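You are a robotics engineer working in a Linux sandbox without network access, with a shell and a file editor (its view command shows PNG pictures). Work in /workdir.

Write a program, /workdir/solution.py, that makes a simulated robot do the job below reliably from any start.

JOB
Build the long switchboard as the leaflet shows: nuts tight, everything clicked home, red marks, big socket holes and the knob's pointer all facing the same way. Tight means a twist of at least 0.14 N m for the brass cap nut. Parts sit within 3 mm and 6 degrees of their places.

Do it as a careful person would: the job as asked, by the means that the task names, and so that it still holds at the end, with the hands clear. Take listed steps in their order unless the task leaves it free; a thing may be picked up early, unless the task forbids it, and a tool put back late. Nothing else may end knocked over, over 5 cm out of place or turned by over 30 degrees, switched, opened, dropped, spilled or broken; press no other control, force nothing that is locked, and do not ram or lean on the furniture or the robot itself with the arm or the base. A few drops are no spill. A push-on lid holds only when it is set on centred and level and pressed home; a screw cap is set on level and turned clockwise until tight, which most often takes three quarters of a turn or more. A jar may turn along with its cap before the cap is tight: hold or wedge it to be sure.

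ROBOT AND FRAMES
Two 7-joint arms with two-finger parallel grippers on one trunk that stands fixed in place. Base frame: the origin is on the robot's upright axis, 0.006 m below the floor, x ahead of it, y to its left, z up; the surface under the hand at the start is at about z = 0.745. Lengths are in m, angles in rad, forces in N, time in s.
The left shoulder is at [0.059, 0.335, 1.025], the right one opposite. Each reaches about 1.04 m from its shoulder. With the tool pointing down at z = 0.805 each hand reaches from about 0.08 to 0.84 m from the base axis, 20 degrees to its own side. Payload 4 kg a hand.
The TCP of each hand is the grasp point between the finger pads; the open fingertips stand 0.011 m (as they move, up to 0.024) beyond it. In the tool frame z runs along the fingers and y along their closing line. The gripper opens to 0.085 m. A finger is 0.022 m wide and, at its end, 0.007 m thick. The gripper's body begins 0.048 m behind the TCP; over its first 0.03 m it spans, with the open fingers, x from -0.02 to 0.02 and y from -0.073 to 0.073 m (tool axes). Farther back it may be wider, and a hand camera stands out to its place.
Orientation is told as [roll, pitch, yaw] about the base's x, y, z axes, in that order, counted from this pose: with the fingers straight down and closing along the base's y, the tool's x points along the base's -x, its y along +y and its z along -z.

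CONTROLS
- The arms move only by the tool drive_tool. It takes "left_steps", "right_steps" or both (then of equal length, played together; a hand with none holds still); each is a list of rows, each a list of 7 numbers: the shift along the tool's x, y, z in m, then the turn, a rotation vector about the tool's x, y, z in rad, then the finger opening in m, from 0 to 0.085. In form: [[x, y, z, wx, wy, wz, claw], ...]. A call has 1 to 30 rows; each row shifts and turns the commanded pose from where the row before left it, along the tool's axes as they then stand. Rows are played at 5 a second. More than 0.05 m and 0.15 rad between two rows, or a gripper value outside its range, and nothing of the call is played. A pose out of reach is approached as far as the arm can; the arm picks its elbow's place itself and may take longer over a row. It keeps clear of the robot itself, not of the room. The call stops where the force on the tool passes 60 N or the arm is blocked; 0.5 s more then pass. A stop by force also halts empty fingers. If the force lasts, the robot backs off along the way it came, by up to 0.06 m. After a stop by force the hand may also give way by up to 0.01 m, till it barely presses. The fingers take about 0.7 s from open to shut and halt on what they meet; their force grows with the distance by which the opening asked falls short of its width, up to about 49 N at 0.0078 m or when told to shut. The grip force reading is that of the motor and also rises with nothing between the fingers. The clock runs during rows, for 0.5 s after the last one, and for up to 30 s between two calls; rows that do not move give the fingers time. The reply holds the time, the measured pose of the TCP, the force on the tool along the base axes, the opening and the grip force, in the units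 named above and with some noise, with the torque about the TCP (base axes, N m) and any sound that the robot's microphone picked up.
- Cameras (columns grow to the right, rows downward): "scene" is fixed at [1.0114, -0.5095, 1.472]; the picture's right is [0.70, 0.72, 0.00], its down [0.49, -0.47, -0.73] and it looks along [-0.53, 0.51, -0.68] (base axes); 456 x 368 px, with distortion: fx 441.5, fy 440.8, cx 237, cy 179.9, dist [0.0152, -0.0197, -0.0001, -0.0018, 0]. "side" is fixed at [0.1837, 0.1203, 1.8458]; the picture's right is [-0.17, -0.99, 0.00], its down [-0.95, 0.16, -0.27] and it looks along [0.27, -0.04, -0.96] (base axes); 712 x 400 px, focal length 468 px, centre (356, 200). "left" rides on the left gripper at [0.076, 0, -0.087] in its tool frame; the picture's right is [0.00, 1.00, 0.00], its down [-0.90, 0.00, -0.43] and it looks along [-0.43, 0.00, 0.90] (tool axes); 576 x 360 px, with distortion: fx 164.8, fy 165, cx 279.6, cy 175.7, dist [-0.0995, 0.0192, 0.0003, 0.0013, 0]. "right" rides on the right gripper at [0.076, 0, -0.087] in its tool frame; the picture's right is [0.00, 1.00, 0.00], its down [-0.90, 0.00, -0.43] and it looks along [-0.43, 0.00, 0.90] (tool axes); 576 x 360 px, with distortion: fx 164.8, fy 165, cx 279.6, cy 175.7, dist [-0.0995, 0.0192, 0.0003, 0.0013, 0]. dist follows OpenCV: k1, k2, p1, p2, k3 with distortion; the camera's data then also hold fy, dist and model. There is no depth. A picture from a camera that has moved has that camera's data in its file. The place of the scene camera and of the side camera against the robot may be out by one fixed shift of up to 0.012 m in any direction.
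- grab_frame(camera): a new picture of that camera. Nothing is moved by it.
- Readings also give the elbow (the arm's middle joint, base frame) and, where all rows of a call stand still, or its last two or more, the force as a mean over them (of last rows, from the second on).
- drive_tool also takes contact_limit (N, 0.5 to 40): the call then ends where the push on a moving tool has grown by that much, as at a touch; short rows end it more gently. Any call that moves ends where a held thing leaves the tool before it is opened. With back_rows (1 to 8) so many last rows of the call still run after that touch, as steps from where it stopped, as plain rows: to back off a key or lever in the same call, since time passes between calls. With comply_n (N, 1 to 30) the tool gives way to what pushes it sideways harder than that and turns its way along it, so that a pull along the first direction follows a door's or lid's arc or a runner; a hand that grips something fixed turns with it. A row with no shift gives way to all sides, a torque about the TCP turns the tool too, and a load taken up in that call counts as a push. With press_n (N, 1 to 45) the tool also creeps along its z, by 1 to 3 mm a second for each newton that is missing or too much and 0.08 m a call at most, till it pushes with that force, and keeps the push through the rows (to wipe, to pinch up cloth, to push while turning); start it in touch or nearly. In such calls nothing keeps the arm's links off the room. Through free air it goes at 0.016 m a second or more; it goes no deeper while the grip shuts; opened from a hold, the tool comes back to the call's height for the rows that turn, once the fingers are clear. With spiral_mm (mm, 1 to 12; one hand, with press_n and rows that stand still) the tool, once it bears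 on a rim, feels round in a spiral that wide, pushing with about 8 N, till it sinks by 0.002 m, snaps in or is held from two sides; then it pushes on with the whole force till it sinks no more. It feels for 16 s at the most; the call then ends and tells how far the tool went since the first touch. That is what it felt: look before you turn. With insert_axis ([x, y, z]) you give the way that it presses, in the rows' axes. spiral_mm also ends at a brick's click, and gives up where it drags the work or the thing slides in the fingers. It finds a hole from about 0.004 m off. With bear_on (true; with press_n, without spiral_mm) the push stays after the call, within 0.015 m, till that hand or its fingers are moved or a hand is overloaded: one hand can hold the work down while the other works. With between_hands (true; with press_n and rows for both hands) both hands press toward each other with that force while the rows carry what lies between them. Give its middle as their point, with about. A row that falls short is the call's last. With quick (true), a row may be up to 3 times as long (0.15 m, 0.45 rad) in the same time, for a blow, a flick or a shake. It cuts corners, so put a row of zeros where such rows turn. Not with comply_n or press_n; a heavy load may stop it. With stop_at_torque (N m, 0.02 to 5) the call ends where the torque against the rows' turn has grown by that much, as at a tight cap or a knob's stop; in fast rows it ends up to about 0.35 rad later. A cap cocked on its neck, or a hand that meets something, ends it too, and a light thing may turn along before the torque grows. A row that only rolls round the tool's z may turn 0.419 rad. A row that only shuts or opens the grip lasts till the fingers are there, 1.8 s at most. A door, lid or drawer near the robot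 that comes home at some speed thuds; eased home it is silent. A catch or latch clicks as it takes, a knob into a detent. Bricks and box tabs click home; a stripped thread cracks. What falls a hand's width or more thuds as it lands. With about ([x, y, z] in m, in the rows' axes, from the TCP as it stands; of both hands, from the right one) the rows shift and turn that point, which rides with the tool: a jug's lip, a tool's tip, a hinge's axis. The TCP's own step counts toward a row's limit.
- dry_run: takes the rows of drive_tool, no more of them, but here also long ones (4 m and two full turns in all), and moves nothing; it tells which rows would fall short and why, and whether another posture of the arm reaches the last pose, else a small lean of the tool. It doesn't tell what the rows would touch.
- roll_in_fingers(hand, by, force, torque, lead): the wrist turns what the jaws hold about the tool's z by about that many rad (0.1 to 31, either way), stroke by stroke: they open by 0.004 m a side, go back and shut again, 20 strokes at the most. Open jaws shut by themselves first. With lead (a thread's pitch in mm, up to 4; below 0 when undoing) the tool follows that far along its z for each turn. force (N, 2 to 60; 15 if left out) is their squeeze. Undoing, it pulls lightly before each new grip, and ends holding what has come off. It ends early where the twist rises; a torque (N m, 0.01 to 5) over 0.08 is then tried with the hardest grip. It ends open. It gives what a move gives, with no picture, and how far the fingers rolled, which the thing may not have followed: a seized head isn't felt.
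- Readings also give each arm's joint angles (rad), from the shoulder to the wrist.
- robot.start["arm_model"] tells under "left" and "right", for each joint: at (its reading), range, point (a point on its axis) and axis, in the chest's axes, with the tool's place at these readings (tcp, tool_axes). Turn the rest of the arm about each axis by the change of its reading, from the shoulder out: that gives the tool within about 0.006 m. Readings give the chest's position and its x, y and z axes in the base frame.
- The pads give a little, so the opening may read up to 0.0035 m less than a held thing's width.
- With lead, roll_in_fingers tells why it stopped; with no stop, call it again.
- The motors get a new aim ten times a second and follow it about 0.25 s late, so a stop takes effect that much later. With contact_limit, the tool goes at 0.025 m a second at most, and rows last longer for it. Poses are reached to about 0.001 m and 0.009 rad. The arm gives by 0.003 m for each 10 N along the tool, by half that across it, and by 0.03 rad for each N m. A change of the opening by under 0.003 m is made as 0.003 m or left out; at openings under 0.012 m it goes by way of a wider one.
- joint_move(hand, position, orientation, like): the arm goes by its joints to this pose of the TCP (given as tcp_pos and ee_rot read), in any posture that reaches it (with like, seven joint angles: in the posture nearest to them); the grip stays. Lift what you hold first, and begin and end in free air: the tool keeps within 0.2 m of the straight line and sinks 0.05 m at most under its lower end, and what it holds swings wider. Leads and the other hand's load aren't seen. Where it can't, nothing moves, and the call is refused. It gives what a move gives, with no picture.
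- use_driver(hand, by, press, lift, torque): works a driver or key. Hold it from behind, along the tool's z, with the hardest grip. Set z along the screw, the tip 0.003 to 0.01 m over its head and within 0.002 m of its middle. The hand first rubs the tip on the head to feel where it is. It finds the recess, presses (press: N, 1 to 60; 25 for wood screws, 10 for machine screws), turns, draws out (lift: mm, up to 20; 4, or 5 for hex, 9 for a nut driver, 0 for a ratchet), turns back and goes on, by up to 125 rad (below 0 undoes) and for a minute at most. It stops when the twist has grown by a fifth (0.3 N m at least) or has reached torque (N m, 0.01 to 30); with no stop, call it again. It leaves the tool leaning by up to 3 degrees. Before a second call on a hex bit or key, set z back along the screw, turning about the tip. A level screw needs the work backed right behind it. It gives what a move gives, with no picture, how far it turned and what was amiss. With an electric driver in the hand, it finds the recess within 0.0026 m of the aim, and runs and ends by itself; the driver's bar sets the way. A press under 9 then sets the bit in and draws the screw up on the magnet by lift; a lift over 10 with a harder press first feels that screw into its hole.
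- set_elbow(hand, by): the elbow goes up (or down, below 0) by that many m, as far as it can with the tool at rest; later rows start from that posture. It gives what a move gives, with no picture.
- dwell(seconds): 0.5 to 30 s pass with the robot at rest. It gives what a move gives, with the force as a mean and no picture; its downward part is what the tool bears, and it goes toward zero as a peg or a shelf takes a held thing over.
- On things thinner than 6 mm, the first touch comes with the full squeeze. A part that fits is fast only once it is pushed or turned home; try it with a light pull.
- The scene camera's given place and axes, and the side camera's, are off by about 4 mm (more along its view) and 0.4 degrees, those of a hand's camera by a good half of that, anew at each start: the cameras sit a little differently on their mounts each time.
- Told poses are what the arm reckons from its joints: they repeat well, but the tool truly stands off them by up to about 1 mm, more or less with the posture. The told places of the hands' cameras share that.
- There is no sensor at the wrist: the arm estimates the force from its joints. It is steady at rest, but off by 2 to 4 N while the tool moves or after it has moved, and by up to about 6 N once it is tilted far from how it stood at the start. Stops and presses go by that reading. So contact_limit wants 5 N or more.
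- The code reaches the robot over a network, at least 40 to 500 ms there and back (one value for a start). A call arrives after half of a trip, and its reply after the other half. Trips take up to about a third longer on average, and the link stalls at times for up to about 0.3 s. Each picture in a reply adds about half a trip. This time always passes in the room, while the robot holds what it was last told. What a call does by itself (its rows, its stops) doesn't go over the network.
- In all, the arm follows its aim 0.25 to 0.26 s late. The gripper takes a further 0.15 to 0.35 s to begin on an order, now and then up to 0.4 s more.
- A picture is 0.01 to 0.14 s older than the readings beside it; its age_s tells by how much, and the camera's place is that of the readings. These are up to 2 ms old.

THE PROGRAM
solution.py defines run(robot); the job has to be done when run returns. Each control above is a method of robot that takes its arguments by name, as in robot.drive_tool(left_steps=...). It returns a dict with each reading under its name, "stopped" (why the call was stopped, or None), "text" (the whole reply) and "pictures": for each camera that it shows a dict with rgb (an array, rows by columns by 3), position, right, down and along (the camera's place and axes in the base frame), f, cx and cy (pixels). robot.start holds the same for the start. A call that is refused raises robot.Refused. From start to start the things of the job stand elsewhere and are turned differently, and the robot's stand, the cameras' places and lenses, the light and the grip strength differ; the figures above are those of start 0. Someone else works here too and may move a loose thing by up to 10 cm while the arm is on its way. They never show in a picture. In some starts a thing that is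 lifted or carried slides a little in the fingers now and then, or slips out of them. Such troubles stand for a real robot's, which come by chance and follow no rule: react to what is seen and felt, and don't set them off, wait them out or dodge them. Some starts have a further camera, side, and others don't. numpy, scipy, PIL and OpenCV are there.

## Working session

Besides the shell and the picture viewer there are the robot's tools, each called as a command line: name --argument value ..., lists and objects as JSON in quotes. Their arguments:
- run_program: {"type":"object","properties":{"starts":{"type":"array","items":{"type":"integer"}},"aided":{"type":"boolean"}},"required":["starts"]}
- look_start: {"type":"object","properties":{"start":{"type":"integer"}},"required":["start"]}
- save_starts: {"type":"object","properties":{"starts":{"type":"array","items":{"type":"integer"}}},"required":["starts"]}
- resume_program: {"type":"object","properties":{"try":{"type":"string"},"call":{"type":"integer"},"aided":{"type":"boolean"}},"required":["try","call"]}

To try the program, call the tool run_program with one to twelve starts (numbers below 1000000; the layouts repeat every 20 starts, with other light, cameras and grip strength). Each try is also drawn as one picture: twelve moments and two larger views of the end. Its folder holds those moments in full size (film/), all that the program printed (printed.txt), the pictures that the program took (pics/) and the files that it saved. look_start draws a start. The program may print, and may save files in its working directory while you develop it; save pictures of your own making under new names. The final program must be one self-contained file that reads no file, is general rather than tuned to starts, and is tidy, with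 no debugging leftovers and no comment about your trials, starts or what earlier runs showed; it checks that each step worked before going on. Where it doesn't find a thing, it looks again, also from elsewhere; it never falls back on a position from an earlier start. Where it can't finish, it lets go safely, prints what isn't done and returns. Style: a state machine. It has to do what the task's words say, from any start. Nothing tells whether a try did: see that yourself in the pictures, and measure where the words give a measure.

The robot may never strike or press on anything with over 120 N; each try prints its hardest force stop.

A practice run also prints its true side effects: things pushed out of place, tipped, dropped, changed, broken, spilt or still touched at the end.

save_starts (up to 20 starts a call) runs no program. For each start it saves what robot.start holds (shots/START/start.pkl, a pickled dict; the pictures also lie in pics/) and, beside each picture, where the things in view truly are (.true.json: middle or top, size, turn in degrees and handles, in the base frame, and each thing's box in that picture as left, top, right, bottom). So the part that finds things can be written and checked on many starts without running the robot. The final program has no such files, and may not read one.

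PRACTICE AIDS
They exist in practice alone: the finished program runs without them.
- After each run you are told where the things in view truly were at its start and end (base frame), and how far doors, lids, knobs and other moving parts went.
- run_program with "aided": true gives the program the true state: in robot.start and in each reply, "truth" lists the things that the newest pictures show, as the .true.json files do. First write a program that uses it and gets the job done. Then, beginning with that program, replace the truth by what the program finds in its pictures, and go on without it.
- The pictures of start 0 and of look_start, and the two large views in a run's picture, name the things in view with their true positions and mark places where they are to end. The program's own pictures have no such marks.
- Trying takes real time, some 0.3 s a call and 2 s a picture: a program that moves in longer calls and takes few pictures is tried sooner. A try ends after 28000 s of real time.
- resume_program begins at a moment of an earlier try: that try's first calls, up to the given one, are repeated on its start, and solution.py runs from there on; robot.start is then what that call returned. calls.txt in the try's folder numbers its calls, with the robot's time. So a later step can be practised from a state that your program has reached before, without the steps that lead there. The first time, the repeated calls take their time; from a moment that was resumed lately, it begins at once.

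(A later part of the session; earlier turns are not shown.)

```bash
cd /workdir && cat src/70_builder.py
```

```text
# ---------------------------------------------------------------------------
# The state machine
# ---------------------------------------------------------------------------

MOST_SETBACKS, MOST_STOPOVERS = 8, 10
SLIGHTLY, ANYHOW = [0.003] * 3 + [1e-5, 1e-5, 0.01], [0.004] * 3 + [0.004, 0.004, 0.03]


class State(Enum):
    FIND_KIT = auto()
    CALIBRATE = auto()
    SURVEY = auto()
    CHOOSE = auto()
    LOCATE = auto()
    PICK = auto()
    SET_DOWN = auto()
    ALIGN = auto()
    INSERT = auto()
    FASTEN = auto()
    RECOVER = auto()
    FINISH = auto()
    DONE = auto()


@dataclass(eq=False)
class Job:
    """A part to fit: its kind, where its top belongs (mm from the middle of the plate's top), and what it goes on."""
    kind: str
    x: float
    z: float
    needs: str = "plate"
    stopovers: int = 0
    setbacks: float = 0
    seated: bool = False

    def __str__(self):
        return f"{self.kind} at {self.x:+.0f} mm"


def leaflet():
    """The jobs in the leaflet's order."""
    slot = dict(SLOTS)
    return [Job("plate", 0, 0, "box"), Job("nut", STUD_X, 13.7), Job("nut", -STUD_X, 13.7),
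            *(Job(kind, x, FLANGE) for step in ("socket", "switch", "holder", "lamp", "fan")
              for kind, x in SLOTS if kind == step),
            Job("knob", slot["fan"], 22, "fan"), Job("carrier", slot["holder"], 17.3, "holder")]


class Builder:
    """Each state is a method of the same name that returns the next state or raises a Setback."""

    def __init__(self, robot):
        self.rig = Rig(robot)
        self.views = [View(arm.camera, robot.start["pictures"][arm.name], arm.width) for arm in self.rig.arms]
        self.jobs, self.failed = leaflet(), []
        self.plate, self.scale = None, 1.0
        self.bench = self.stock = None
        self.surveys = self.sought_in_vain = 0
        self.plan = self.hold = None

    def run(self):
        state = State.FIND_KIT
        while state is not State.DONE:
            state = self.step(state)

    def step(self, state):
        try:
            return getattr(self, state.name.lower())()
        except Setback as setback:
            print(f"{self.job}, {state.name}: {setback}")
            self.job.setbacks += 1
            self.job.seated &= not isinstance(setback, Astray)
            return State.RECOVER if self.job.setbacks < MOST_SETBACKS + 3 else State.FINISH

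    # ---- what the states share ----

    @property
    def job(self):
        return self.jobs[0]

    @property
    def arm(self):
        return self.plan.arm

    @property
    def seat(self):
        if self.job.kind == "plate":
            return self.bench.pose(0, 0, PLATE_THICKNESS)
        return self.plate @ Pose(np.array([self.job.x, 0, self.job.z]) * MM * self.scale)

    @property
    def seated_tool(self):
        """Where the tool is when the held part is in its seat, turned the way that was planned."""
        seat = min(equivalent_seats(self.seat, self.job.kind), key=lambda pose: pose.gap(self.plan.goal)[1])
        return seat @ self.hold.inverse

    def terrain(self, without=None):
        return Terrain(self.bench, self.stock.obstacles(without))

    def best_plan(self, parts):
        fee = 10 + 4 * self.job.stopovers
        plans = [Planner(self.rig.arms, self.terrain(part), part, self.seat, fee).best() for part in parts]
        if not any(plans):
            for arm in self.rig.arms:
                arm.shunned.clear()
            for part in parts:
                self.stock.forget(part)
            raise Setback("there is no way to take it")
        return min(filter(None, plans), key=lambda plan: plan.cost)

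    def park(self, arm):
        goal = parking_pose(arm)
        if arm.pose.gap(goal)[0] > 0.02:
            arm.go(arm.within_reach(arm.pose.shifted(Z * max(goal.p[2] - 0.06 - arm.pose.p[2], 0))), exact=False)
            arm.opening = WIDE_OPEN
            arm.go(goal, quick=True)

    def make_room_for(self, arm):
        self.park(next(other for other in self.rig.arms if other is not arm))

    def travel(self, goal, opening):
        """Bring the empty hand over everything to a pose, changing its opening on the way."""
        up, *onward = self.terrain().route(self.arm, goal, np.vstack(hand_clouds(*sorted([self.arm.opening, opening]))))
        self.arm.go(up)
        self.arm.grip(opening)
        self.arm.go(*onward, quick=True)

    def carry(self, goal):
        cloud = np.vstack([*hand_clouds(*[self.plan.grasp.width] * 2), self.hold(self.plan.part.shape.cloud[::20])])
        self.arm.go(*self.terrain().route(self.arm, goal, cloud))
        if not self.arm.holding:
            raise Setback("it slipped out of the fingers")

    def porch(self, tool):
        """From the tool's pose at the seat, the pose in front of the box in which part and seat are both in view."""
        return tool.shifted(self.bench.box.R @ [0, -0.105, 0.04])

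    def refit_plate(self, views, spread=SLIGHTLY):
        filled = [self.plate.inverse(part.pose.p)[0] / MM / self.scale for part in self.stock.fitted] if self.stock else []
        edges = sum((cutout for cutout, (_, x) in zip(CUTOUTS, SLOTS) if not np.isclose(x, filled, atol=10).any()), PLATE_RIM)
        plate, fit = refit(views, self.plate, self.scale, [(edges, BLUE)], spread)
        if fit.share > 0.35:
            self.plate = plate
        return fit.share > 0.35

    def seek_plate(self, arm):
        """Fit the plate where it was last seen, or else wherever it shows now."""
        for height in (0.17, 0.27):
            views = []
            for x in (-0.14, -0.03):
                arm.go(camera_over(arm, self.bench.box, [x * arm.side, -0.05, height], 180 + 90 * arm.side),
                       quick=True, exact=False)
                views.append(arm.look())
            for guess in [self.plate] + [spot_plate(view, self.plate.p[2]) for view in views]:
                if guess:
                    self.plate = refit(views, guess, self.scale, [(PLATE_RIM, BLUE)], 3 * np.array(ANYHOW), (10, 8, 6, 3))[0]
                    if self.refit_plate(views, ANYHOW):
                        return
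        raise Setback("it is not in sight")

    def check_plate(self):
        self.seek_plate(self.arm)
        holes = np.outer([-STUD_X, STUD_X], X) * MM * self.scale
        if np.linalg.norm(self.plate(holes) - self.seat(holes), axis=1).max() > 4 * MM:
            raise Astray("it does not lie flat on the box")
        self.plate = self.seat
        self.bench.mount_plate()

    def click_home(self):
        """Press until it clicks; a part that clicked on its way in must be felt to lie flush."""
        opening = ON_FLANGE_ENDS if self.job.kind in CUTOUT_SIZE else SHUT
        axes = centring_axes if self.job.kind == "knob" else touching_axes
        if not press_home(self.arm, self.seat, opening, axes, (0.18, 0.28, 0.1)[int(self.job.setbacks) % 3]):
            if not self.rig.clicks or height_over_seat(self.arm, self.seat, self.plate, opening) > 0.7 * MM:
                raise Setback("it did not click home")

    # ---- the states ----

    def find_kit(self):
        for x, y in ((0.5, 0.25), (0.4, 0.4), (0.6, 0.2)):
            guesses = list(filter(None, (spot_plate(view, TABLE_HEIGHT + 0.028) for view in self.views)))
            if guesses:
                break
            self.rig.go({arm: Pose([x, y * arm.side, TABLE_HEIGHT + 0.3], pointing_down(180)) for arm in self.rig.arms})
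            self.views = [arm.look() for arm in self.rig.arms]
        else:
            raise Setback("the kit is not in sight")
        self.rig.table = guesses[0]
        self.rig.go({arm: camera_over(arm, guesses[0], [-0.25 * arm.side, 0.03, 0.28], 180) for arm in self.rig.arms},
                    quick=True, exact=False)
        views, self.views = self.views + [arm.look() for arm in self.rig.arms], []
        self.plate, self.scale, _ = calibrate(views, guesses[0], 1.0, PLATE_RIM, (10, 10, 6, 4, 2))
        return State.CALIBRATE

    def calibrate(self):
        """Find how the cameras sit on the hands by looking at the plate and by touching it; then find the box."""
        views = []
        for arm in self.rig.arms:
            self.make_room_for(arm)
            for x, y, z, turned, roll in ((-0.16, 0.06, 0.17, 90, 0), (-0.02, 0.1, 0.17, 90, 0), (-0.1, 0.08, 0.2, 0, -30),
                                          (0.13, 0.04, 0.18, -90, 0)):
                arm.go(camera_over(arm, self.plate, [x * arm.side, y, z], 180 + turned * arm.side, roll * arm.side),
                       quick=True, exact=False)
                views.append(arm.look())
        plate, scale, _ = calibrate(views, self.plate, self.scale, PLATE_RIM, (7, 7, 4, 2))
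        self.plate, self.scale, fit = calibrate(views, plate, scale, PLATE_EDGES, (2, 1.5, 1.5))
        if fit.share < 0.5:
            raise Setback("the pictures of it do not agree")
        self.rig.table = box = self.plate @ Pose(-PLATE_ON_BATTENS * MM * self.scale)
        for arm in reversed(self.rig.arms):
            self.make_room_for(arm)
            batten = Pose(X * -BATTEN_X * arm.side * MM * self.scale)
            arm.go(Pose(self.plate(batten.p) + Z * 0.08, touching_axes(arm, self.plate @ batten)), quick=True)
            if not self.refit_plate([arm.look()]):
                raise Setback("it is not where it was")
            arm.camera.mount = arm.camera.mount.shifted(-Z * touch(arm, self.plate @ batten, BESIDE_CUTOUTS, below=0.007))
            rise(arm, 0.07)
        box, fit = refit(views, box, self.scale, [(BOX_EDGES, ORANGE)], SLIGHTLY)
        if fit.share < 0.25:
            raise Setback("the box is not in sight")
        self.bench = Bench(box, self.scale)
        self.stock = Stock(self.bench, [job.kind for job in self.jobs[1:]])
        return State.SURVEY

    def survey(self):
        """Sweep both cameras over the bench, along another zigzag each time."""
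        views = []
        for arm in self.rig.arms:
            self.park(arm)
        for step in range(9):
            y, z = (-0.13, 0.01)[(step + self.surveys) % 2], 0.125 + 0.03 * (self.job.kind != "plate")
            self.rig.go({arm: camera_over(arm, self.bench.box, [step / 16 - 0.25 - 0.28 * arm.side, y, z], 180 + 90 * arm.side)
                         for arm in self.rig.arms}, quick=True, exact=False)
            views += [arm.look() for arm in self.rig.arms]
        if not self.surveys:
            self.bench.balance(views)
            self.bench.chart_surroundings(views)
        self.stock.update(views)
        self.surveys, self.sought_in_vain = self.surveys + 1, self.stock.missing
        return State.CHOOSE

    def choose(self):
        while self.jobs and (self.job.setbacks >= MOST_SETBACKS or self.job.stopovers >= MOST_STOPOVERS
                             or self.job.needs in [job.kind for job in self.failed]):
            self.failed.append(self.jobs.pop(0))
        if not self.jobs:
            return State.FINISH
        parts = [part for part in [Part(self.stock.shapes["plate"], self.plate), *self.stock.loose] if part.kind == self.job.kind]
        if not parts or self.stock.missing > self.sought_in_vain:
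            self.job.setbacks += 2 * (not parts)
            return State.SURVEY
        self.plan = self.best_plan(parts)
        return State.LOCATE

    def locate(self):
        """Look closely at the chosen part and plan anew for how it lies now."""
        arm, part = self.arm, self.plan.part
        self.make_room_for(arm)
        if part.kind == "plate":
            self.seek_plate(arm)
            self.plan = self.best_plan([Part(part.shape, self.plate)])
            return State.PICK
        views = []
        heading = np.degrees(heading_of(self.plan.pick.R)) + (0, 45, -45)[int(self.job.setbacks) % 3]
        for tool in viewpoints(arm, self.terrain(), part.centre, heading):
            self.travel(tool, WIDE_OPEN)
            views.append(arm.look())
        self.stock.forget(part)
        others = self.stock.loose
        self.stock.update(views, part.centre)
        found = [seen for seen in self.stock.loose if seen not in others and seen.kind == self.job.kind
                 and np.linalg.norm(seen.centre - part.centre) < 0.03]
        if not found:
            self.job.setbacks += 1
            return State.CHOOSE
        self.plan = self.best_plan(found)
        return State.PICK

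    def pick(self):
        arm, plan = self.arm, self.plan
        self.make_room_for(arm)
        onward = [self.porch(plan.place)] * plan.fits + [plan.place.shifted(Z * 0.04), plan.place]
        beyond_reach = arm.first_out_of_reach([backed_off(plan.pick), plan.pick, plan.pick.shifted(Z * 0.05), *onward])
        if beyond_reach:
            arm.shunned.append(min(plan.pick, plan.place, key=beyond_reach.gap))
            self.job.setbacks += 0.2
            self.plan = self.best_plan([plan.part])
            return State.PICK if self.job.setbacks < MOST_SETBACKS else State.CHOOSE
        self.travel(backed_off(plan.pick), plan.grasp.opening)
        self.hold = take(arm, plan)
        self.stock.forget(plan.part)
        return State.ALIGN if plan.fits else State.SET_DOWN

    def set_down(self):
        tool = self.plan.goal @ self.hold.inverse
        self.carry(tool.shifted(Z * 0.012))
        put_down(self.arm, tool, self.plan.grasp.opening)
        self.leave_at(self.plan.goal)
        self.job.stopovers += 1
        return State.CHOOSE

    def leave_at(self, pose):
        """Note that the part is out of the hand and about where it must be."""
        self.plan, self.hold = replace(self.plan, part=replace(self.plan.part, pose=pose)), None
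        if self.job.kind == "plate":
            self.plate = pose
        else:
            self.stock.expect(self.plan.part)

    def align(self):
        """From in front of the box, see where the seat is now."""
        self.carry(self.porch(self.plan.place))
        view = self.arm.look()
        if self.job.kind == "plate":
            held, _ = refit([view], view.tool @ self.hold, self.scale, [(PLATE_EDGES, BLUE)], SLIGHTLY)
            self.hold = view.tool.inverse @ held
            self.bench.box, _ = refit([view], self.bench.box, self.scale, [(BOX_EDGES, ORANGE)], SLIGHTLY)
        elif not self.refit_plate([view]):
            raise Setback("the plate is not where it was")
        return State.INSERT

    def insert(self):
        tool = self.seated_tool
        self.carry(tool.shifted(Z * 0.022))
        self.rig.clicks = 0
        slide_in(self.arm, tool, ON_THE_RIM[self.job.kind] * MM)
        self.leave_at(tool @ self.hold)
        self.job.seated = True
        let_go(self.arm, self.plan.grasp.opening)
        return State.FASTEN

    def fasten(self):
        if self.job.kind == "plate":
            self.check_plate()
        else:
            if self.job.kind == "nut":
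                screw_tight(self.arm, self.seat, self.plate, self.plan.grasp.width)
            else:
                self.click_home()
            self.stock.forget(self.plan.part)
            self.stock.fitted.append(self.plan.part)
        self.jobs.pop(0)
        for arm in self.rig.arms:
            arm.shunned.clear()
        return State.CHOOSE

    def recover(self):
        """Put back what is held, get the hand clear, and look where the part has got to."""
        if not self.stock:
            for arm in self.rig.arms:
                self.park(arm)
                arm.camera.mount = arm.camera.told_mount
            return State.FIND_KIT
        if not self.plan:
            return State.CHOOSE
        arm = self.arm
        arm.drive(arm.rest(4))
        if self.hold and arm.holding:
            self.plan = replace(self.plan, goal=self.plan.part.pose)
            return State.SET_DOWN
        if self.hold:
            fallen = arm.pose @ self.hold
            spot = self.bench.local(fallen(self.plan.part.shape.centre))
            self.leave_at(fallen.shifted(Z * (self.bench.height[cells_under(spot)] + 10 - spot[2]) * MM))
        arm.grip(max(arm.opening, self.plan.grasp.opening))
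        arm.go(backed_off(arm.pose), exact=False)
        if self.job.setbacks >= MOST_SETBACKS:
            return State.CHOOSE
        return State.FASTEN if self.job.seated else State.LOCATE if self.plan.part in self.stock.loose else State.CHOOSE

    def finish(self):
        for arm in self.rig.arms:
            try:
                if arm.holding:
                    put_down(arm, arm.aim.shifted(-Z * 0.085), self.plan.grasp.opening)
                self.park(arm)
            except Setback as setback:
                print(f"The {arm.name} hand is not parked: {setback}")
        undone = self.failed + self.jobs
        print(f"Not done: {', '.join(map(str, undone))}." if undone else "The switchboard is built.")
        return State.DONE


def run(robot):
    Builder(robot).run()
```

```bash
cd /workdir && cat src/40_bench.py src/50_stock.py src/30_board.py
```

```text
# ---------------------------------------------------------------------------
# The bench: maps of all that stands fast, in the frame of the box's rim and in mm before scaling
# ---------------------------------------------------------------------------

TABLE, BOARD, TIMBER, PLATE, OTHER = range(5)
TABLE_TOP, BOARD_TOP = -57.5, -45.5
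PLATE_ON_BATTENS, BATTEN_X = np.array([0, -110, -28]), 118
MAP_LOW, MAP_HIGH = np.array([-660, -340]), np.array([660, 330])
FIXTURES = (
    [((-423, 423), (-188, 64), BOARD_TOP, BOARD), ((-175.5, 175.5), (-37, 37), 0, TIMBER)]
    + [((-407, -201), (y - 2.5, y + 2.5), -28, TIMBER) for y in (21.3, -21.7, -83.5, -126)]
    + [((201, 413), (y - 2.5, y + 2.5), -28, TIMBER) for y in (21.3, -21.7)]
    + [((x - 2.5, x + 2.5), (-97, -66), -30, TIMBER) for x in (217.5, 234)]
    + [((x - 5, x + 5), (-140, -80), -31, TIMBER) for x in (-BATTEN_X, BATTEN_X)]
    + [((152 * a, 186 * a), (13 * b, 47 * b), -33, TIMBER) for a in (-1, 1) for b in (-1, 1)]
    + [((x - 3, x + 3), (-3, 3), 13.5, TIMBER) for x in (-STUD_X, STUD_X)])
LEAFLET_HEIGHT, LEAFLET_SLOPE = 285, 1.8


def map_grid(pitch, height=0.0):
    xs, ys = np.meshgrid(*(np.arange(a, b, pitch, dtype=np.float32) for a, b in zip(MAP_LOW, MAP_HIGH)))
    return np.dstack([xs, ys, np.zeros_like(xs) + height])


def cells_under(points):
    """Rows and columns of these points in a map with cells of 1 mm."""
    cells = np.clip(np.rint(points[..., :2] - MAP_LOW).astype(np.int32), 0, MAP_HIGH - MAP_LOW - 1)
    return cells[..., 1], cells[..., 0]


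class Bench:
    """Where the kit is, how large it is, and how high and of what everything around it is."""

    def __init__(self, box, scale):
        self.box, self.scale = box, scale
        self.height = np.full((MAP_HIGH - MAP_LOW)[::-1], TABLE_TOP, np.float32)
        self.surface = np.full(self.height.shape, TABLE, np.uint8)
        for fixture in FIXTURES:
            self.add(*fixture)

    def world(self, points):
        return self.box(np.asarray(points) * (MM * self.scale))

    def local(self, points):
        return self.box.inverse(points) / (MM * self.scale)

    def pose(self, x, y, z):
        return Pose(self.world([x, y, z]), self.box.R)

    def add(self, xs, ys, top, surface):
        low, high = np.rint(np.sort([xs, ys]).T - MAP_LOW).astype(int)
        area = np.s_[low[1]:high[1] + 1, low[0]:high[0] + 1]
        self.surface[area][self.height[area] < top] = surface
        self.height[area] = np.maximum(self.height[area], top)

    def mount_plate(self):
        for x, size, surface in [(x, CUTOUT_SIZE[kind], TIMBER) for kind, x in SLOTS] + [(0, PLATE_SIZE, PLATE)]:
            self.add(*(np.outer(size, [-0.5, 0.5]) + [[x], [0]]), PLATE_THICKNESS, surface)

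    def balance(self, views):
        """Let each camera know how the grey kit board looks to it."""
        spots = map_grid(6, BOARD_TOP)[self.surface[::6, ::6] == BOARD]
        spots = self.world(spots[np.abs(spots[:, 0]) > 0.6 * PLATE_SIZE[0]])
        for camera in {view.camera for view in views}:
            seen = [sample(view.rgb, pixels[view.shows(pixels)][:, None])[:, 0] for view in views
                    if view.camera is camera for pixels in [view.project(spots)] if view.shows(pixels).any()]
            camera.grey = np.median(np.vstack(seen), 0).astype(np.float32)

    def warmth(self, views, grid):
        """How warm in tone the views show a grid of points, or NaN where none shows them."""
        points, total, weights = self.world(grid), 0, 0
        for view in views:
            pixels = view.project(points)
            weight = sample(view.clear, pixels) * unit(view.eye.p - points)[..., 2] ** 4
            total = total + weight * sum(view.camera.tones(sample(view.rgb, pixels))[1:])
            weights = weights + weight
        return total / np.where(weights > 0.02, weights, np.nan)

    def chart_surroundings(self, views):
        """Add the table's front edge and the leaflet, both found where the warm tone of the wood ends."""
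        grid = map_grid(4, TABLE_TOP)
        warmth = self.warmth(views, grid)
        usual = np.nanmedian(warmth[self.surface[::4, ::4] == TABLE])
        bare = np.nan_to_num(ramp(warmth / usual, 0.9, 0.3))
        self.surface[:4 * np.argmax(bare.mean(1) < 0.2)] = OTHER

        def front_edge(degrees):
            turned = grid @ spin(Z, degrees).T
            band = cv2.blur(sample(bare, (turned[..., :2] - MAP_LOW) / 4), (107, 3))
            step = ndimage.correlate1d(band, [-0.3, -0.3, 0, 0.5, 0.5], axis=0)
            step *= (np.abs(turned[..., :2] - [0, 180]) < [350, 100]).all(2)
            return step.max(), degrees, turned.reshape(-1, 3)[step.argmax()]

        _, degrees, middle = max(map(front_edge, range(-30, 31)))
        leaflet = Pose(middle, spin(Z, degrees))
        across, behind = np.meshgrid(np.arange(-300, 300, 2), np.arange(12, 28, 3))
        paper = np.nan_to_num(ramp(self.warmth(views, leaflet(np.dstack([across, behind, behind * LEAFLET_SLOPE])))
                                   / usual, 0.9, 0.3)).mean(0)
        run = np.cumsum(paper - np.median(paper) / 2)
        left, right = across[0, [run.argmin(), run.argmax()]]
        across, behind, _ = np.moveaxis(leaflet.inverse(map_grid(1)), 2, 0)
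        flare = np.clip(behind / 3, 0, 20)
        under = (across > left - flare) & (across < right + flare) & (behind > 0)
        self.height[under] = TABLE_TOP + np.minimum(3 + behind[under] * LEAFLET_SLOPE, LEAFLET_HEIGHT)
        self.surface[under] = OTHER

    def hides(self, eye, rays, point):
        """Which rays from an eye end on something that stands in front of a point."""
        eye, point, rays = self.local(eye), self.local(point), rays @ self.box.R
        hidden = np.zeros(rays.shape[:-1], bool)
        for level in np.arange(point[2] + 4, 14, 3):
            way = (level - eye[2]) / np.minimum(rays[..., 2], -0.02)
            hidden |= (self.height[cells_under(eye + rays * way[..., None])] >= level) & (way < np.linalg.norm(point - eye) - 8)
        return hidden

    def unrest(self, points):
        """By how many mm each set of points floats above the bench or reaches into it."""
        points = self.local(points)
        heights = [self.height[cells_under(points + 2 * way)] for way in (X + Y, X - Y, Y - X, -X - Y)]
        return np.maximum((points[..., 2] - np.max(heights, 0)).min(-1), (np.min(heights, 0) - points[..., 2]).max(-1))

    def backdrop(self, view):
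        """The kind of surface that each pixel would show if no loose part lay about."""
        eye, rays = self.local(view.eye.p), view.camera.ray_grid @ (self.box.R.T @ view.eye.R).T
        slope = (rays[..., :2] / np.minimum(rays[..., 2:], -0.02)).astype(np.float32)
        kinds = np.zeros(slope.shape[:2], np.uint8)
        for level in np.r_[np.arange(TABLE_TOP, 10, 4), np.arange(12, eye[2] - 10, 12)]:
            cells = slope * np.float32(level - eye[2]) + np.float32(eye[:2] - MAP_LOW)
            met = cv2.remap(self.height, cells, None, cv2.INTER_NEAREST, borderValue=TABLE_TOP) >= level
            kinds[met] = cv2.remap(self.surface, cells, None, cv2.INTER_NEAREST, borderValue=OTHER)[met]
        return cv2.resize(kinds, view.camera.shape[::-1], interpolation=cv2.INTER_NEAREST)

    def evidence(self, view):
        """For each paint and each pixel, from 0 (surely not that paint) over 100 (no telling) to 200."""
        if view.evidence is None:
            light, yellow, red = view.camera.tones(view.rgb)
            behind = self.backdrop(view)
            board, timber, other = (cv2.dilate((behind == kind).astype(np.uint8), np.ones((7, 7))) > 0
                                    for kind in (BOARD, TIMBER, OTHER))
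            grey = ramp(np.abs(yellow), 0.3, 0.16) * ramp(np.abs(red), 0.25, 0.13)
            plain = (grey * (behind == BOARD) * view.clear * ramp(np.abs(light + 0.1), 0.5, 0.35))[::4, ::4]
            level = cv2.GaussianBlur(plain * light[::4, ::4], (0, 0), 5) / (cv2.GaussianBlur(plain, (0, 0), 5) + 0.01)
            light = light - cv2.resize(level, light.shape[::-1])
            table = yellow[(behind == TABLE) & (view.clear > 0)]
            wood = np.where(timber, 0.7, np.where(behind == TABLE, np.median(table) if table.size > 500 else 0.5, 0.3))
            bright = ramp(light, 0.12, 0.35)
            white = np.where(board | other, bright, ramp(light, -0.3, 0.05)) * grey * 2 - 1
            slant = np.where(board | other, (1 + bright) / 2, 1) * ramp(light, -1.3, -0.7) * grey * 2 - 1
            steep = slant - ramp(light, 0.3, 0.55) * grey
            dark = ramp(light, -0.15, -0.5) * (1 + ramp(np.abs(yellow), 0.45, 0.25)) - 1
            glare = np.maximum(ramp(light, 0.5, 0.8), ramp(np.float32(view.rgb[..., 0]), 215, 240))
            brass = np.maximum(ramp(yellow - wood, 0.05, 0.25) + ramp(yellow - wood, -0.1, 0.1), glare) - 1
            paints = np.stack([white, slant, steep, dark, brass, ramp(red - 0.4 * np.abs(yellow), 0.1, 0.3) * 2 - 1])
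            paints[:, other] = np.minimum(paints[:, other], 0)
            paints[BRASS:, timber] = np.minimum(paints[BRASS:, timber], 0)
            view.evidence = (100.5 + 100 * paints).astype(np.uint8)
        return view.evidence


# ---------------------------------------------------------------------------
# Keeping stock of the parts
# ---------------------------------------------------------------------------

LEAST_SCORE = dict(switch=280, lamp=280, holder=280, socket=600, fan=600, knob=220, nut=130, carrier=250)
CABLE_THICKNESS = 14
KIT_REACH = 480


def round_window(size):
    return cv2.getStructuringElement(cv2.MORPH_ELLIPSE, (size, size))


class Stock:
    """What is known of the parts: a find is a patch on the bench, with its best reading as each kind."""

    def __init__(self, bench, wanted):
        self.bench, self.wanted = bench, wanted
        self.shapes = {kind: Shape(kind, bench.scale) for kind in SOLIDS}
        self.finds, self.fitted = [], []
        self.cables = np.zeros(bench.height[::2, ::2].shape, np.uint8)

    @property
    def loose(self):
        """The readings of the finds that agree best with what the kit still holds."""
        wanted = list(self.wanted)
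        for part in self.fitted:
            wanted.remove(part.kind)
        merit = np.array([[max(find[kind].score - LEAST_SCORE[kind], 0) if kind in find else 0 for kind in wanted]
                          for find in self.finds]).reshape(len(self.finds), len(wanted))
        return [self.finds[i][wanted[j]] for i, j in zip(*linear_sum_assignment(merit, True)) if merit[i, j] > 0]

    @property
    def missing(self):
        return len(self.wanted) - len(self.fitted) - len(self.loose)

    def expect(self, part):
        self.finds.append({part.kind: part})

    def forget(self, part):
        self.finds = [find for find in self.finds if part not in find.values()]

    def footprint(self, part, cell):
        return hull((self.bench.local(part.corners)[:, :2] - MAP_LOW) / cell)

    def patches(self, views):
        """Maps in cells of 2 mm: where the views agree on something pale, on something brassy, and what they cover."""
        ground = ndimage.grey_opening(self.bench.height[::2, ::2], 9)
        looks = [np.dstack([paints[[SLANT, RED]].max(0), paints[BRASS]]) for paints in map(self.bench.evidence, views)]
        agreed = False
        for height in (9, 20):
            grid = self.bench.world(map_grid(2, ground + height)).astype(np.float32)
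            total, weights = 0, 2.0
            for view, look in zip(views, looks):
                pixels, way = view.project(grid), np.float32(view.eye.p) - grid
                weight = way[..., 2] ** 2 / np.sum(way ** 2, -1) ** 2 * sample(view.clear, pixels)
                total, weights = total + weight[..., None] * sample(look, pixels), weights + weight
            agreed |= cv2.GaussianBlur(total / weights[..., None], (0, 0), 1) > 130
        return agreed[..., 0], agreed[..., 1], weights > 12, self.bench.world(map_grid(2, ground + 12))

    def update(self, views, near=None, radius=0.14):
        """Read every patch that no known part explains, and forget the parts that are not where they were."""
        pale, brassy, covered, points = self.patches(views)
        labels, _ = ndimage.label(cv2.dilate(np.uint8(brassy), round_window(3)))
        for label, box in enumerate(ndimage.find_objects(labels), 1):
            if near is None and max(labels[box].shape) > 35:
                self.cables[labels == label] = 1
        covered &= (self.bench.surface[::2, ::2] != OTHER) & (np.abs(map_grid(2)[..., :2] - [0, -50]) < [580, 270]).all(2)
        if near is not None:
            covered &= np.linalg.norm((points - near)[..., :2], axis=-1) < radius
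        patches = cv2.morphologyEx(np.uint8(pale | brassy & (self.cables == 0)), cv2.MORPH_OPEN, round_window(5))
        for part in self.loose:
            under = cv2.fillConvexPoly(0 * patches, self.footprint(part, 2), 1) > 0
            if covered[under].all() and patches[under].mean() < 0.25:
                self.forget(part)
        known = self.loose
        self.finds = [find for find in self.finds if any(part in known for part in find.values())]
        known += self.fitted
        if near is not None:
            known += self.read(views, near, known)
        patches *= covered
        for _ in range(30):
            for part in known:
                patches &= 1 - cv2.dilate(cv2.fillConvexPoly(0 * patches, self.footprint(part, 2), 1), round_window(9))
            density = cv2.GaussianBlur(np.float32(patches), (0, 0), 5) * patches
            if density.max() < 0.17:
                break
            peak = np.unravel_index(density.argmax(), density.shape)
            labels, point = ndimage.label(patches)[0], points[peak]
            for _ in range(3):
                patch = (labels == labels[peak]) & (np.linalg.norm((points - point)[..., :2], axis=-1) < 0.032)
                point = points[patch].mean(0)
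            patches[patch & (np.linalg.norm(points - points[peak], axis=-1) < 0.02)] = 0
            known += self.read(views, point, known)

    def read(self, views, point, known):
        """Note the credible readings of what lies at a point; gives a list with the best one, if any."""
        others = [part for part in known if np.linalg.norm(part.centre - point) < 0.09]
        views = best_views(self.bench, views, point, 4)
        if len(views) < 2:
            return []
        crops = [Crop(self.bench, view, point, others) for view in views]
        matchers = [Matcher(self.bench, crops, shape) for kind, shape in self.shapes.items() if kind in RESTS]
        rough = [matcher.rough(point) for matcher in matchers]
        parts = [matcher.exact(p, R) for matcher, (p, R, score) in zip(matchers, rough)
                 if score > 0.35 * max(own[2] for own in rough)]
        for part in parts:
            part.score -= 2 * max(abs(self.bench.local(point)[0]) - KIT_REACH, 0)
            if part.kind == "knob":
                part.pose = along_pointer(views, part)
        find = {part.kind: part for part in parts if part.score > LEAST_SCORE[part.kind]}
        self.finds.append(find)
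        return sorted(find.values(), key=lambda part: part.score)[-1:]

    def obstacles(self, without=None):
        """The bench's height map with the cables and the parts on it."""
        height = self.bench.height + CABLE_THICKNESS * np.kron(self.cables, np.ones((2, 2), np.uint8))
        for part in self.loose + self.fitted:
            if part is not without:
                points = self.bench.local(part.pose(part.shape.cloud))
                np.maximum.at(height, cells_under(points), points[:, 2])
        return height


# ---------------------------------------------------------------------------
# The plate and the box: x runs to the robot's right, y away from it; sizes in mm before scaling
# ---------------------------------------------------------------------------

PLATE_SIZE = (354, 76.6)
PLATE_THICKNESS = 3
STUD_X = 163
SLOTS = [("holder", -135), ("lamp", -112.5), ("switch", -90), ("switch", -67.5), ("socket", -33.75),
         ("switch", 0), ("switch", 22.5), ("socket", 56.25), ("switch", 90), ("fan", 123.75)]
CUTOUT_SIZE = dict(holder=(16.4, 32.4), lamp=(15, 21.8), switch=(12, 34.5), socket=(31.6, 34.6), fan=(36.5, 29.7))

PLATE_RIM = rectangle_outline(np.zeros(3), PLATE_SIZE, PLATE_THICKNESS, corner=8, pitch=4)
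CUTOUTS = [rectangle_outline(X * x, CUTOUT_SIZE[kind], PLATE_THICKNESS, True, pitch=3) for kind, x in SLOTS]
STUD_HOLES = [circle_outline(X * STUD_X * side, 5.1, PLATE_THICKNESS, True) for side in (-1, 1)]
PLATE_EDGES = sum(CUTOUTS + STUD_HOLES, PLATE_RIM)

BOX_EDGES = rectangle_outline(np.zeros(3), (351, 73.6), 46, pitch=4) + rectangle_outline(
    np.zeros(3), (314.6, 58), 30, True, pitch=4)


def scaled(pose, scale):
    """A pose that also scales what it places."""
    return Pose(pose.p, pose.R * scale)


def spot_plate(view, height):
    """A rough pose of the plate from its blue patch, or None."""
    rgb = view.rgb.astype(np.float32)
    blue = (rgb[..., 2] > 1.7 * rgb[..., 0] + 8) & (rgb[..., 2] > 1.3 * rgb[..., 1]) & (view.clear > 0)
    patches = cv2.findContours(cv2.morphologyEx(blue.astype(np.uint8), cv2.MORPH_CLOSE, np.ones((3, 3))),
                               cv2.RETR_EXTERNAL, cv2.CHAIN_APPROX_NONE)[0]
    for patch in sorted(patches, key=cv2.contourArea, reverse=True)[:4]:
        points = view.on_level(patch[:, 0], height)[:, :2].astype(np.float32)
        corners = cv2.boxPoints(cv2.minAreaRect(points))
        short, long = sorted(np.diff(corners[:3], axis=0), key=np.linalg.norm)
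        if np.allclose(np.linalg.norm([long, short], axis=1) / MM / PLATE_SIZE, 1, atol=0.17):
            along = unit([*long, 0]) * -np.sign(long[1])
            return Pose([*corners.mean(0), height], np.column_stack([along, np.cross(Z, along), Z]))
    return None


def seeing(views, pose, outline, share=0.2):
    return [view for view in views if view.shows(view.project(pose(outline.points))).mean() > share]


def calibrate(views, plate, scale, outline, reaches):
    """Fit the plate's pose, the kit's scale and the cameras' seats on the hands to many views."""
    cameras = list(dict.fromkeys(view.camera for view in views))

    def place(view):
        first = 7 + 6 * cameras.index(view.camera)
        return lambda x: ((view.tool @ view.camera.mount.nudged(x[first:first + 6])).inverse
                          @ scaled(plate.nudged(x), scale + x[6]))

    sights = [Sight(view, outline, BLUE, place(view)) for view in seeing(views, plate, outline)]
    fit = fit_outlines(sights, [0.01] * 3 + [0.001, 0.001, 0.02, 0.03] + ([0.003] * 3 + [0.005] * 3) * len(cameras),
                       reaches)
    for camera, step in zip(cameras, fit.unknowns[7:].reshape(-1, 6)):
        camera.mount = camera.mount.nudged(step)
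    for view in views:
        vars(view).pop("clear", None)
    return plate.nudged(fit.unknowns), scale + fit.unknowns[6], fit


def refit(views, pose, scale, edges, spread, reaches=(4, 3, 2, 1.5)):
    """A pose fitted anew to pairs of an outline and its colour, with the fit's quality."""
    def place(view):
        to_camera = view.eye.inverse
        return lambda x: to_camera @ scaled(pose.nudged(x), scale)

    fit = fit_outlines([Sight(view, outline, colour, place(view)) for view in views for outline, colour in edges],
                       spread, reaches)
    return pose.nudged(fit.unknowns), fit
```

```bash
cd /workdir && cat dev/harness.py dev/cl.sh dev/sl.sh dev/tr.sh dev/mk.sh; ls runs | tail -15; ls runs/023_start36
```

```text
# ======================= dev harness =======================
import pickle as _pk, time as _tm, os as _os, traceback as _tb, json as _js, zlib as _zl
np.set_printoptions(precision=1,suppress=True,linewidth=250)
def log(*a): print(*a,file=open('log.txt','a'))
def six(P): return np.r_[P.p*1e3,np.degrees(turn_vector(P.R))]
def _ev(**k): _pk.dump(k,open('events.pkl','ab'))
def _pp(P): return None if P is None else (P.p,P.R)
def _part(p): return (p.kind,_pp(p.pose),p.score)
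_NAMES={'clip-in socket':'socket','clip-in switch':'switch','brass cap nut':'nut','fan speed module':'fan','fuse carrier':'carrier','fuse holder':'holder','pilot lamp module':'lamp','fan speed knob':'knob','long cover plate':'plate'}
class _Spy:
    def __init__(s,robot): s.r=robot; s.n=0; s.start=robot.start; s.Refused=robot.Refused; s.truth=None; s.t=0; s.b=None; s.z=None
    def __getattr__(s,name):
        def f(**kw):
            s.n+=1
            try: r=getattr(s.r,name)(**kw)
            except s.Refused as e: log('   REFUSED',name,e); raise
            if name=='grab_frame': s.truth=r.get('truth'); s.pic=r['pictures'][kw['camera']]; return r
            if name=='dry_run':
                if 'fall short' in r['text']: log('   dry',r['text'][:260])
                return r
            s.t=r.get('time_s',s.t)
            for h in HANDS:
                rows=kw.get(h+'_steps')
                if rows or kw.get('hand')==h:
                    if s.z: s.h.append('%s%.1f'%('s'*('spiral_mm' in kw),(r[h+'_tcp_pos'][2]-s.z)*1e3))
                    o={k:v for k,v in kw.items() if 'steps' not in k and v and k not in('hand','insert_axis')}
                    print(s.n,s.t,name[:5],h[0],len(rows or []),o or '',np.array(r[h+'_tcp_pos'])*1e3,np.degrees(r[h+'_ee_rot']),'w',r[h+'_grip_width'],'F',r[h+'_ft_force'],'q',r[h+'_joint angles'],'room %.2f'%s.b.rig.arms[HANDS.index(h)].room(np.array(r[h+'_elbow'])),r.get('heard') or '',(r['stopped'] or '')[:150],file=open('calls.log','a'))
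            if r.get('heard'): log('   heard',r['heard'],kw.get('press_n'))
            if name=='roll_in_fingers': log('   roll %.0f'%r.get('fingers rolled',0),(r['stopped'] or '')[:170])
            return r
        return f
_look=Arm.look
def _look2(a):
    v=_look(a); s=a.rig.robot; s.tool=v.tool
    _ev(e='view',n=s.n,hand=a.name,pic={k:x for k,x in s.pic.items() if k!='rgb'},opening=v.opening,mount=_pp(a.camera.mount),truth=s.truth); return v
Arm.look=_look2
_touch=touch
def touch(*a,**k):
    h=_touch(*a,**k); log('   touch %.1f'%(h*1e3)); return h
_si=slide_in
def slide_in(a,tool,*r):
    log('   hold',_vs(Part(_S.b.plan.part.shape,_S.tool@_S.b.hold))); _S.z=tool.p[2]; _S.h=[]
    try: _si(a,tool,*r)
    finally: log('   in',*_S.h); _S.z=None
def _vs(part):
    T=[t for t in _S.truth or [] if t['name'] in _NAMES]
    if not T: return ''
    c=part.shape.corners; c=part.pose((c.min(0)+c.max(0))/2); t=min(T,key=lambda t:np.linalg.norm(t['centre']-c))
    yaw=np.degrees(wrapped(np.arctan2(part.pose.R[1,0],part.pose.R[0,0])-np.radians(t['yaw'])))
    return '<%s%s yaw%.0f tilt%d>'%('' if _NAMES[t['name']]==part.kind else 'IS '+t['name'],(c-t['centre'])*1e3,yaw,t['tilt'])
def _desc(pl,b):
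    g=pl.grasp; h=[h for h in pl.part.shape.handles if h.width==g.width][0]; o=g.tool.R.T@(g.tool.p-h.centre)*1e3+[0,0,fingertip(g.width)*1e3]
    return '%s t%.0f sc%.0f %s %s c%.0f w%.0f gap%.0f off%.0f d%.0f th%.0f lean %.0f/%.0f%s'%(b.local(pl.part.centre).round(),pl.part.pose.tilt,pl.part.score,pl.arm.name[0],'FIT' if pl.fits else 'set',pl.cost,g.width*1e3,(g.opening-g.width)*500,o[0],o[2],180-g.tool.tilt,180-pl.pick.tilt,180-pl.place.tilt,'' if pl.fits else ' -> %s t%.0f'%(b.local(pl.goal.p)[:2].round(),pl.goal.tilt))
def _snap(b,state):
    d=dict(e='state',state=state.name,n=_S.n,t=_S.t,plate=_pp(b.plate),scale=b.scale,mounts=[_pp(a.camera.mount) for a in b.rig.arms],greys=[a.camera.grey for a in b.rig.arms],
           openings=[a.opening for a in b.rig.arms],jobs=[vars(j).copy() for j in b.jobs],hold=_pp(b.hold),surveys=b.surveys)
    if b.stock: d.update(box=_pp(b.bench.box),finds=[[_part(p) for p in f.values()] for f in b.stock.finds],fitted=[_part(p) for p in b.stock.fitted])
    if b.plan: g=b.plan.grasp; d['plan']=(b.rig.arms.index(b.arm),_part(b.plan.part),(_pp(g.tool),g.width,g.opening,g.cost),_pp(b.plan.goal),b.plan.fits,b.plan.cost)
    if b.surveys and not _os.path.exists('maps.npz'): np.savez_compressed('maps.npz',h=b.bench.height,s=b.bench.surface,c=b.stock.cables)
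    _ev(**d)
def events(run):
    out=[]
    with open(f'/workdir/runs/{run}/events.pkl','rb') as f:
        while f.peek(1): out.append(_pk.load(f))
    return out
def restore(b,run,d):
    b.plate=Pose(*d['plate']); b.scale=d['scale']; b.jobs=[Job(**{k:v for k,v in j.items() if k in Job.__dataclass_fields__}) for j in d['jobs']]; b.surveys=d['surveys']; b.hold=d['hold'] and Pose(*d['hold'])
    for a,m,g,o in zip(b.rig.arms,d['mounts'],d['greys'],d['openings']): a.camera.mount=Pose(*m); a.camera.grey=g; a.opening=o
    if 'box' not in d: return
    b.bench=Bench(Pose(*d['box']),b.scale); b.rig.table=b.bench.box; b.stock=st=Stock(b.bench,[j.kind for j in leaflet()[1:]])
    if b.surveys: m=np.load(f'/workdir/runs/{run}/maps.npz'); b.bench.height,b.bench.surface,st.cables=m['h'],m['s'],m['c']
    if not b.jobs or b.job.kind!='plate': b.bench.mount_plate()
    mk=lambda p: Part(st.shapes[p[0]],Pose(*p[1]),p[2])
    st.finds=[{p[0]:mk(p) for p in f} for f in d['finds']]; st.fitted=[mk(p) for p in d['fitted']]
    if 'plan' in d:
        i,p,g,goal,fits,c=d['plan']; part=([q for f in st.finds for q in f.values() if q.kind==p[0] and np.allclose(q.pose.p,p[1][0])]+[mk(p)])[0]
        b.plan=Plan(b.rig.arms[i],part,Grasp(Pose(*g[0]),*g[1:]),Pose(*goal),bool(fits),c)
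def run(robot):
    global _S
    _S=_Spy(robot); state=State.FIND_KIT; sn=int(_os.getcwd().split('start')[-1])
    try:
        if robot.start['time_s']>0:
            src=_js.load(open('/workdir/dev/resume.json'))[str(sn)]
            _S.start=_pk.load(open(f'/workdir/runs/{src}/start.pkl','rb')); b=Builder(_S); b.rig.call('dwell',seconds=0.5)
            d=min([e for e in events(src) if e['e']=='state'],key=lambda e:abs(e['t']-robot.start['time_s'])); restore(b,src,d); state=State[d['state']]
            b.job.setbacks=0
            for a in b.rig.arms: a.aim=a.pose
        else: b=Builder(_S)
        _S.b=b; _pk.dump(_S.start,open('start.pkl','wb'))
        while state is not State.DONE and not _os.path.exists('/tmp/stop_all') and not _os.path.exists('stop'):
            _snap(b,state); was=state; job=b.jobs and b.job; n=_S.n; f=getattr(b,state.name.lower())
            def wrap():
                try: return f()
                except Setback as e: log('  !!',was.name,'@%d'%n,str(e)[:200]); raise
            setattr(b,was.name.lower(),wrap); state=b.step(state); delattr(b,was.name.lower())
            if was is State.LOCATE: log('@%d %.0fs'%(n,_S.t),job,*((_desc(b.plan,b.bench),_vs(b.plan.part)) if state is State.PICK else ['!! not found']))
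            elif was in(State.SURVEY,State.CALIBRATE,State.FINISH): log('@%d %.0fs'%(n,_S.t),was.name,'k%.3f'%b.scale,'missing',b.stock and b.stock.missing,'cpu %.0f'%_tm.process_time(),'MB',__import__('resource').getrusage(0).ru_maxrss>>10,[str(j) for j in b.failed] or '')
        _snap(b,state)
    except Exception: log(_tb.format_exc())
awk -v a=$2 -v b=$3 '$1>=a && $1<=b' /workdir/runs/$1/calls.log | sed -e "s/  */ /g; s/\[ /[/g; s/ \]/]/g; s/\. / /g; s/\.\]/]/g; s/ drive//; s/{'quick': True}/Q/; s/{'contact_limit': \([0-9]*\).0}/C\1/; s/stopped in row [0-9]* ([a-z]* hand): //; s/the force on the tool changed.*/TOUCH/; s/it sank and.*/sank/; ${4:-s/ q \[[^]]*\]//}"
# short log: one line per pick
sed -e 's/  */ /g; s/\[ /[/g; s/ \]/]/g; s/the twist at the wrist rose to the torque asked for/TIGHT/; s/ mm / /; s/ at / /; s/\. / /g; s/\.\]/]/g; s/ gap5//; s/ off-\?0//; s/ th0//; s/ lean 0\/0//; s/ tilt0//g; s/ yaw-\?0>/>/g; s/feel short/fs/; s/heard //; s/ t0//g; s/stopped in row [0-9]* ([a-z]* hand): //; s/it sank and bears again.*/sank/; s/; the commanded pose is now the measured one//; s/ \[\]//; s/\[(.fingers rolled., \([0-9]*\)[^]]*\]/\1/; s/ after <[^>]*>//; s/ before//; s/driv/spiral/' /workdir/runs/$1/log.txt | tr '\n' '|' | sed 's/|@/\n@/g; s/| /|/g'; echo
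# troubles of a run: sh dev/tr.sh 020 [width]
for d in /workdir/runs/$1_start*; do r=$(basename $d); echo "== $r picks $(grep -c ' FIT \| set c' $d/log.txt) snaps $(grep -o 'snap .*' $d/log.txt | sort | uniq -c | tr -s ' \n' ' ' | sed 's/ snap /x/g')"; sh /workdir/dev/sl.sh $r | grep '!!\|IS \|Trace\|thud\|dry\|missing [1-9] ' | sed 's/|hold <[^>]*>//; s/|touch [-0-9.]*//g; s/|roll [0-9]* *//g; s/the fingers //g; s/the arm was //g; s/ (upper arm on something outside)//g; s/|snap [0-9]*//' | cut -c1-${2:-230}; done
cat /workdir/src/*.py /workdir/dev/harness.py > /workdir/solution.py; rm -f /tmp/stop_all; python -m pyflakes /workdir/solution.py 2>/dev/null | head; python -c "import ast;ast.parse(open('/workdir/solution.py').read())"
022_start2
022_start8
022_start9
023_start20
023_start26
023_start30
023_start31
023_start32
023_start34
023_start35
023_start36
023_start37
023_start38
023_start39
023_start5
calls.log
calls.txt
events.pkl
film
film.png
log.txt
maps.npz
pics
printed.txt
solution.py
start.pkl
```

```bash
cd /workdir && sh dev/cl.sh 023_start36 622 645
```

```text
622 1195.6 l 3 [464.3 452.6 779.6] [-0.3 -0.1 -82.2] w 0.0524 F [2.8, -1.3, -2.1] room 0.45 
623 1196.9 l 4 C10 [464.1 452.5 794.8] [-0.2 -0.1 -82.2] w 0.0524 F [2.0, -1.3, -1.8] room 0.45 
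624 1198.1 l 3 [464.1 452.8 859.6] [-0.3 -0.1 -82.2] w 0.0524 F [1.3, -0.3, -0.9] room 0.46 
625 1203.1 l 22 [410.1 151 859.9] [0 0.1 117.6] w 0.0524 F [1.8, -1.5, 0.5] room 0.50 
626 1204.8 l 5 [399.9 95.8 860.7] [-0.1 0.1 88.1] w 0.0524 F [1.7, 1.2, -0.4] room 0.52 
627 1205.8 l 2 [399.8 96.1 859.5] [-0.1 0.1 88] w 0.0524 F [2.2, 0.5, -0.4] room 0.52 
629 1207.2 l 4 [504.7 93.7 859] [0 0.1 88.5] w 0.0524 F [2.7, -0.8, -0.1] room 0.52 
630 1208.1 l 2 [504.2 92.9 840.4] [0 0.1 88.5] w 0.0524 F [3.0, 0.7, 0.8] room 0.52 
631 1209.5 l 7 C6 [504.2 92.9 836.6] [0 0.1 88.5] w 0.0524 F [2.7, 1.4, 0.9] room 0.52 TOUCH
632 1214.3 l 5 {'press_n': 9, 'spiral_mm': 3} [501.5 91.1 825.7] [-1.6 -0.2 88.5] w 0.0524 F [3.2, -1.1, 3.2] room 0.53 sank
633 1215.9 l 3 [498.7 91.3 823.5] [-1.1 -0.3 88.4] w 0.0616 F [-0.3, -2.4, -0.6] room 0.53 
634 1216.8 l 2 [500.8 91.8 850.5] [-1.6 -0.2 88.5] w 0.0619 F [3.2, -1.4, -0.7] room 0.52 
635 1217.8 l 2 [498.8 90.1 849] [-1.2 0 88.5] w 0.0625 F [2.5, 0.4, -0.6] room 0.52 
636 1219.5 l 3 [498.8 90.1 849] [-1.2 0 88.5] w 0.036 F [2.5, 0.4, -0.5] room 0.52 
637 1220.5 l 2 [504.8 92.9 843.6] [-0.1 0 88.5] w 0.036 F [-0.2, 0.5, 4.0] room 0.52 
638 1221.4 l 2 [504.9 92.8 843.5] [-0.1 0 88.5] w 0.0364 F [-0.7, 1.4, 5.6] room 0.52 
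639 1222.3 l 2 [505.1 93 843.3] [0.1 0.3 88.1] w 0.0364 F [-0.8, 1.3, 8.9] room 0.52 
640 1223.3 l 2 [504.9 92.6 843.2] [-0.3 -0.3 88.6] w 0.0364 F [0.6, 0.1, 10.7] room 0.52 
641 1224.4 l 8 C6 [506.6 92.3 843.7] [-0.4 -0.4 88.7] w 0.0284 F [1.0, -0.2, 4.7] room 0.52 snap TOUCH
642 1225.8 l 4 [503.9 93.2 843.1] [-0.1 -0.1 88.2] w 0.0364 F [1.3, -0.1, 1.0] room 0.52 
643 1227.5 l 3 [504.1 93.1 842.1] [-0.1 -0.1 88.7] w 0.0625 F [1.2, 0.1, 0.4] room 0.52 
644 1228.5 l 2 [503.9 92.6 866.4] [-0.1 -0.1 88.6] w 0.0625 F [1.7, 0.5, -1.7] room 0.52 
645 1230.3 l 3 [503.9 92.6 866.5] [-0.1 -0.1 89.1] w 0.0851 F [1.4, 0.7, -1.4] room 0.52 
```

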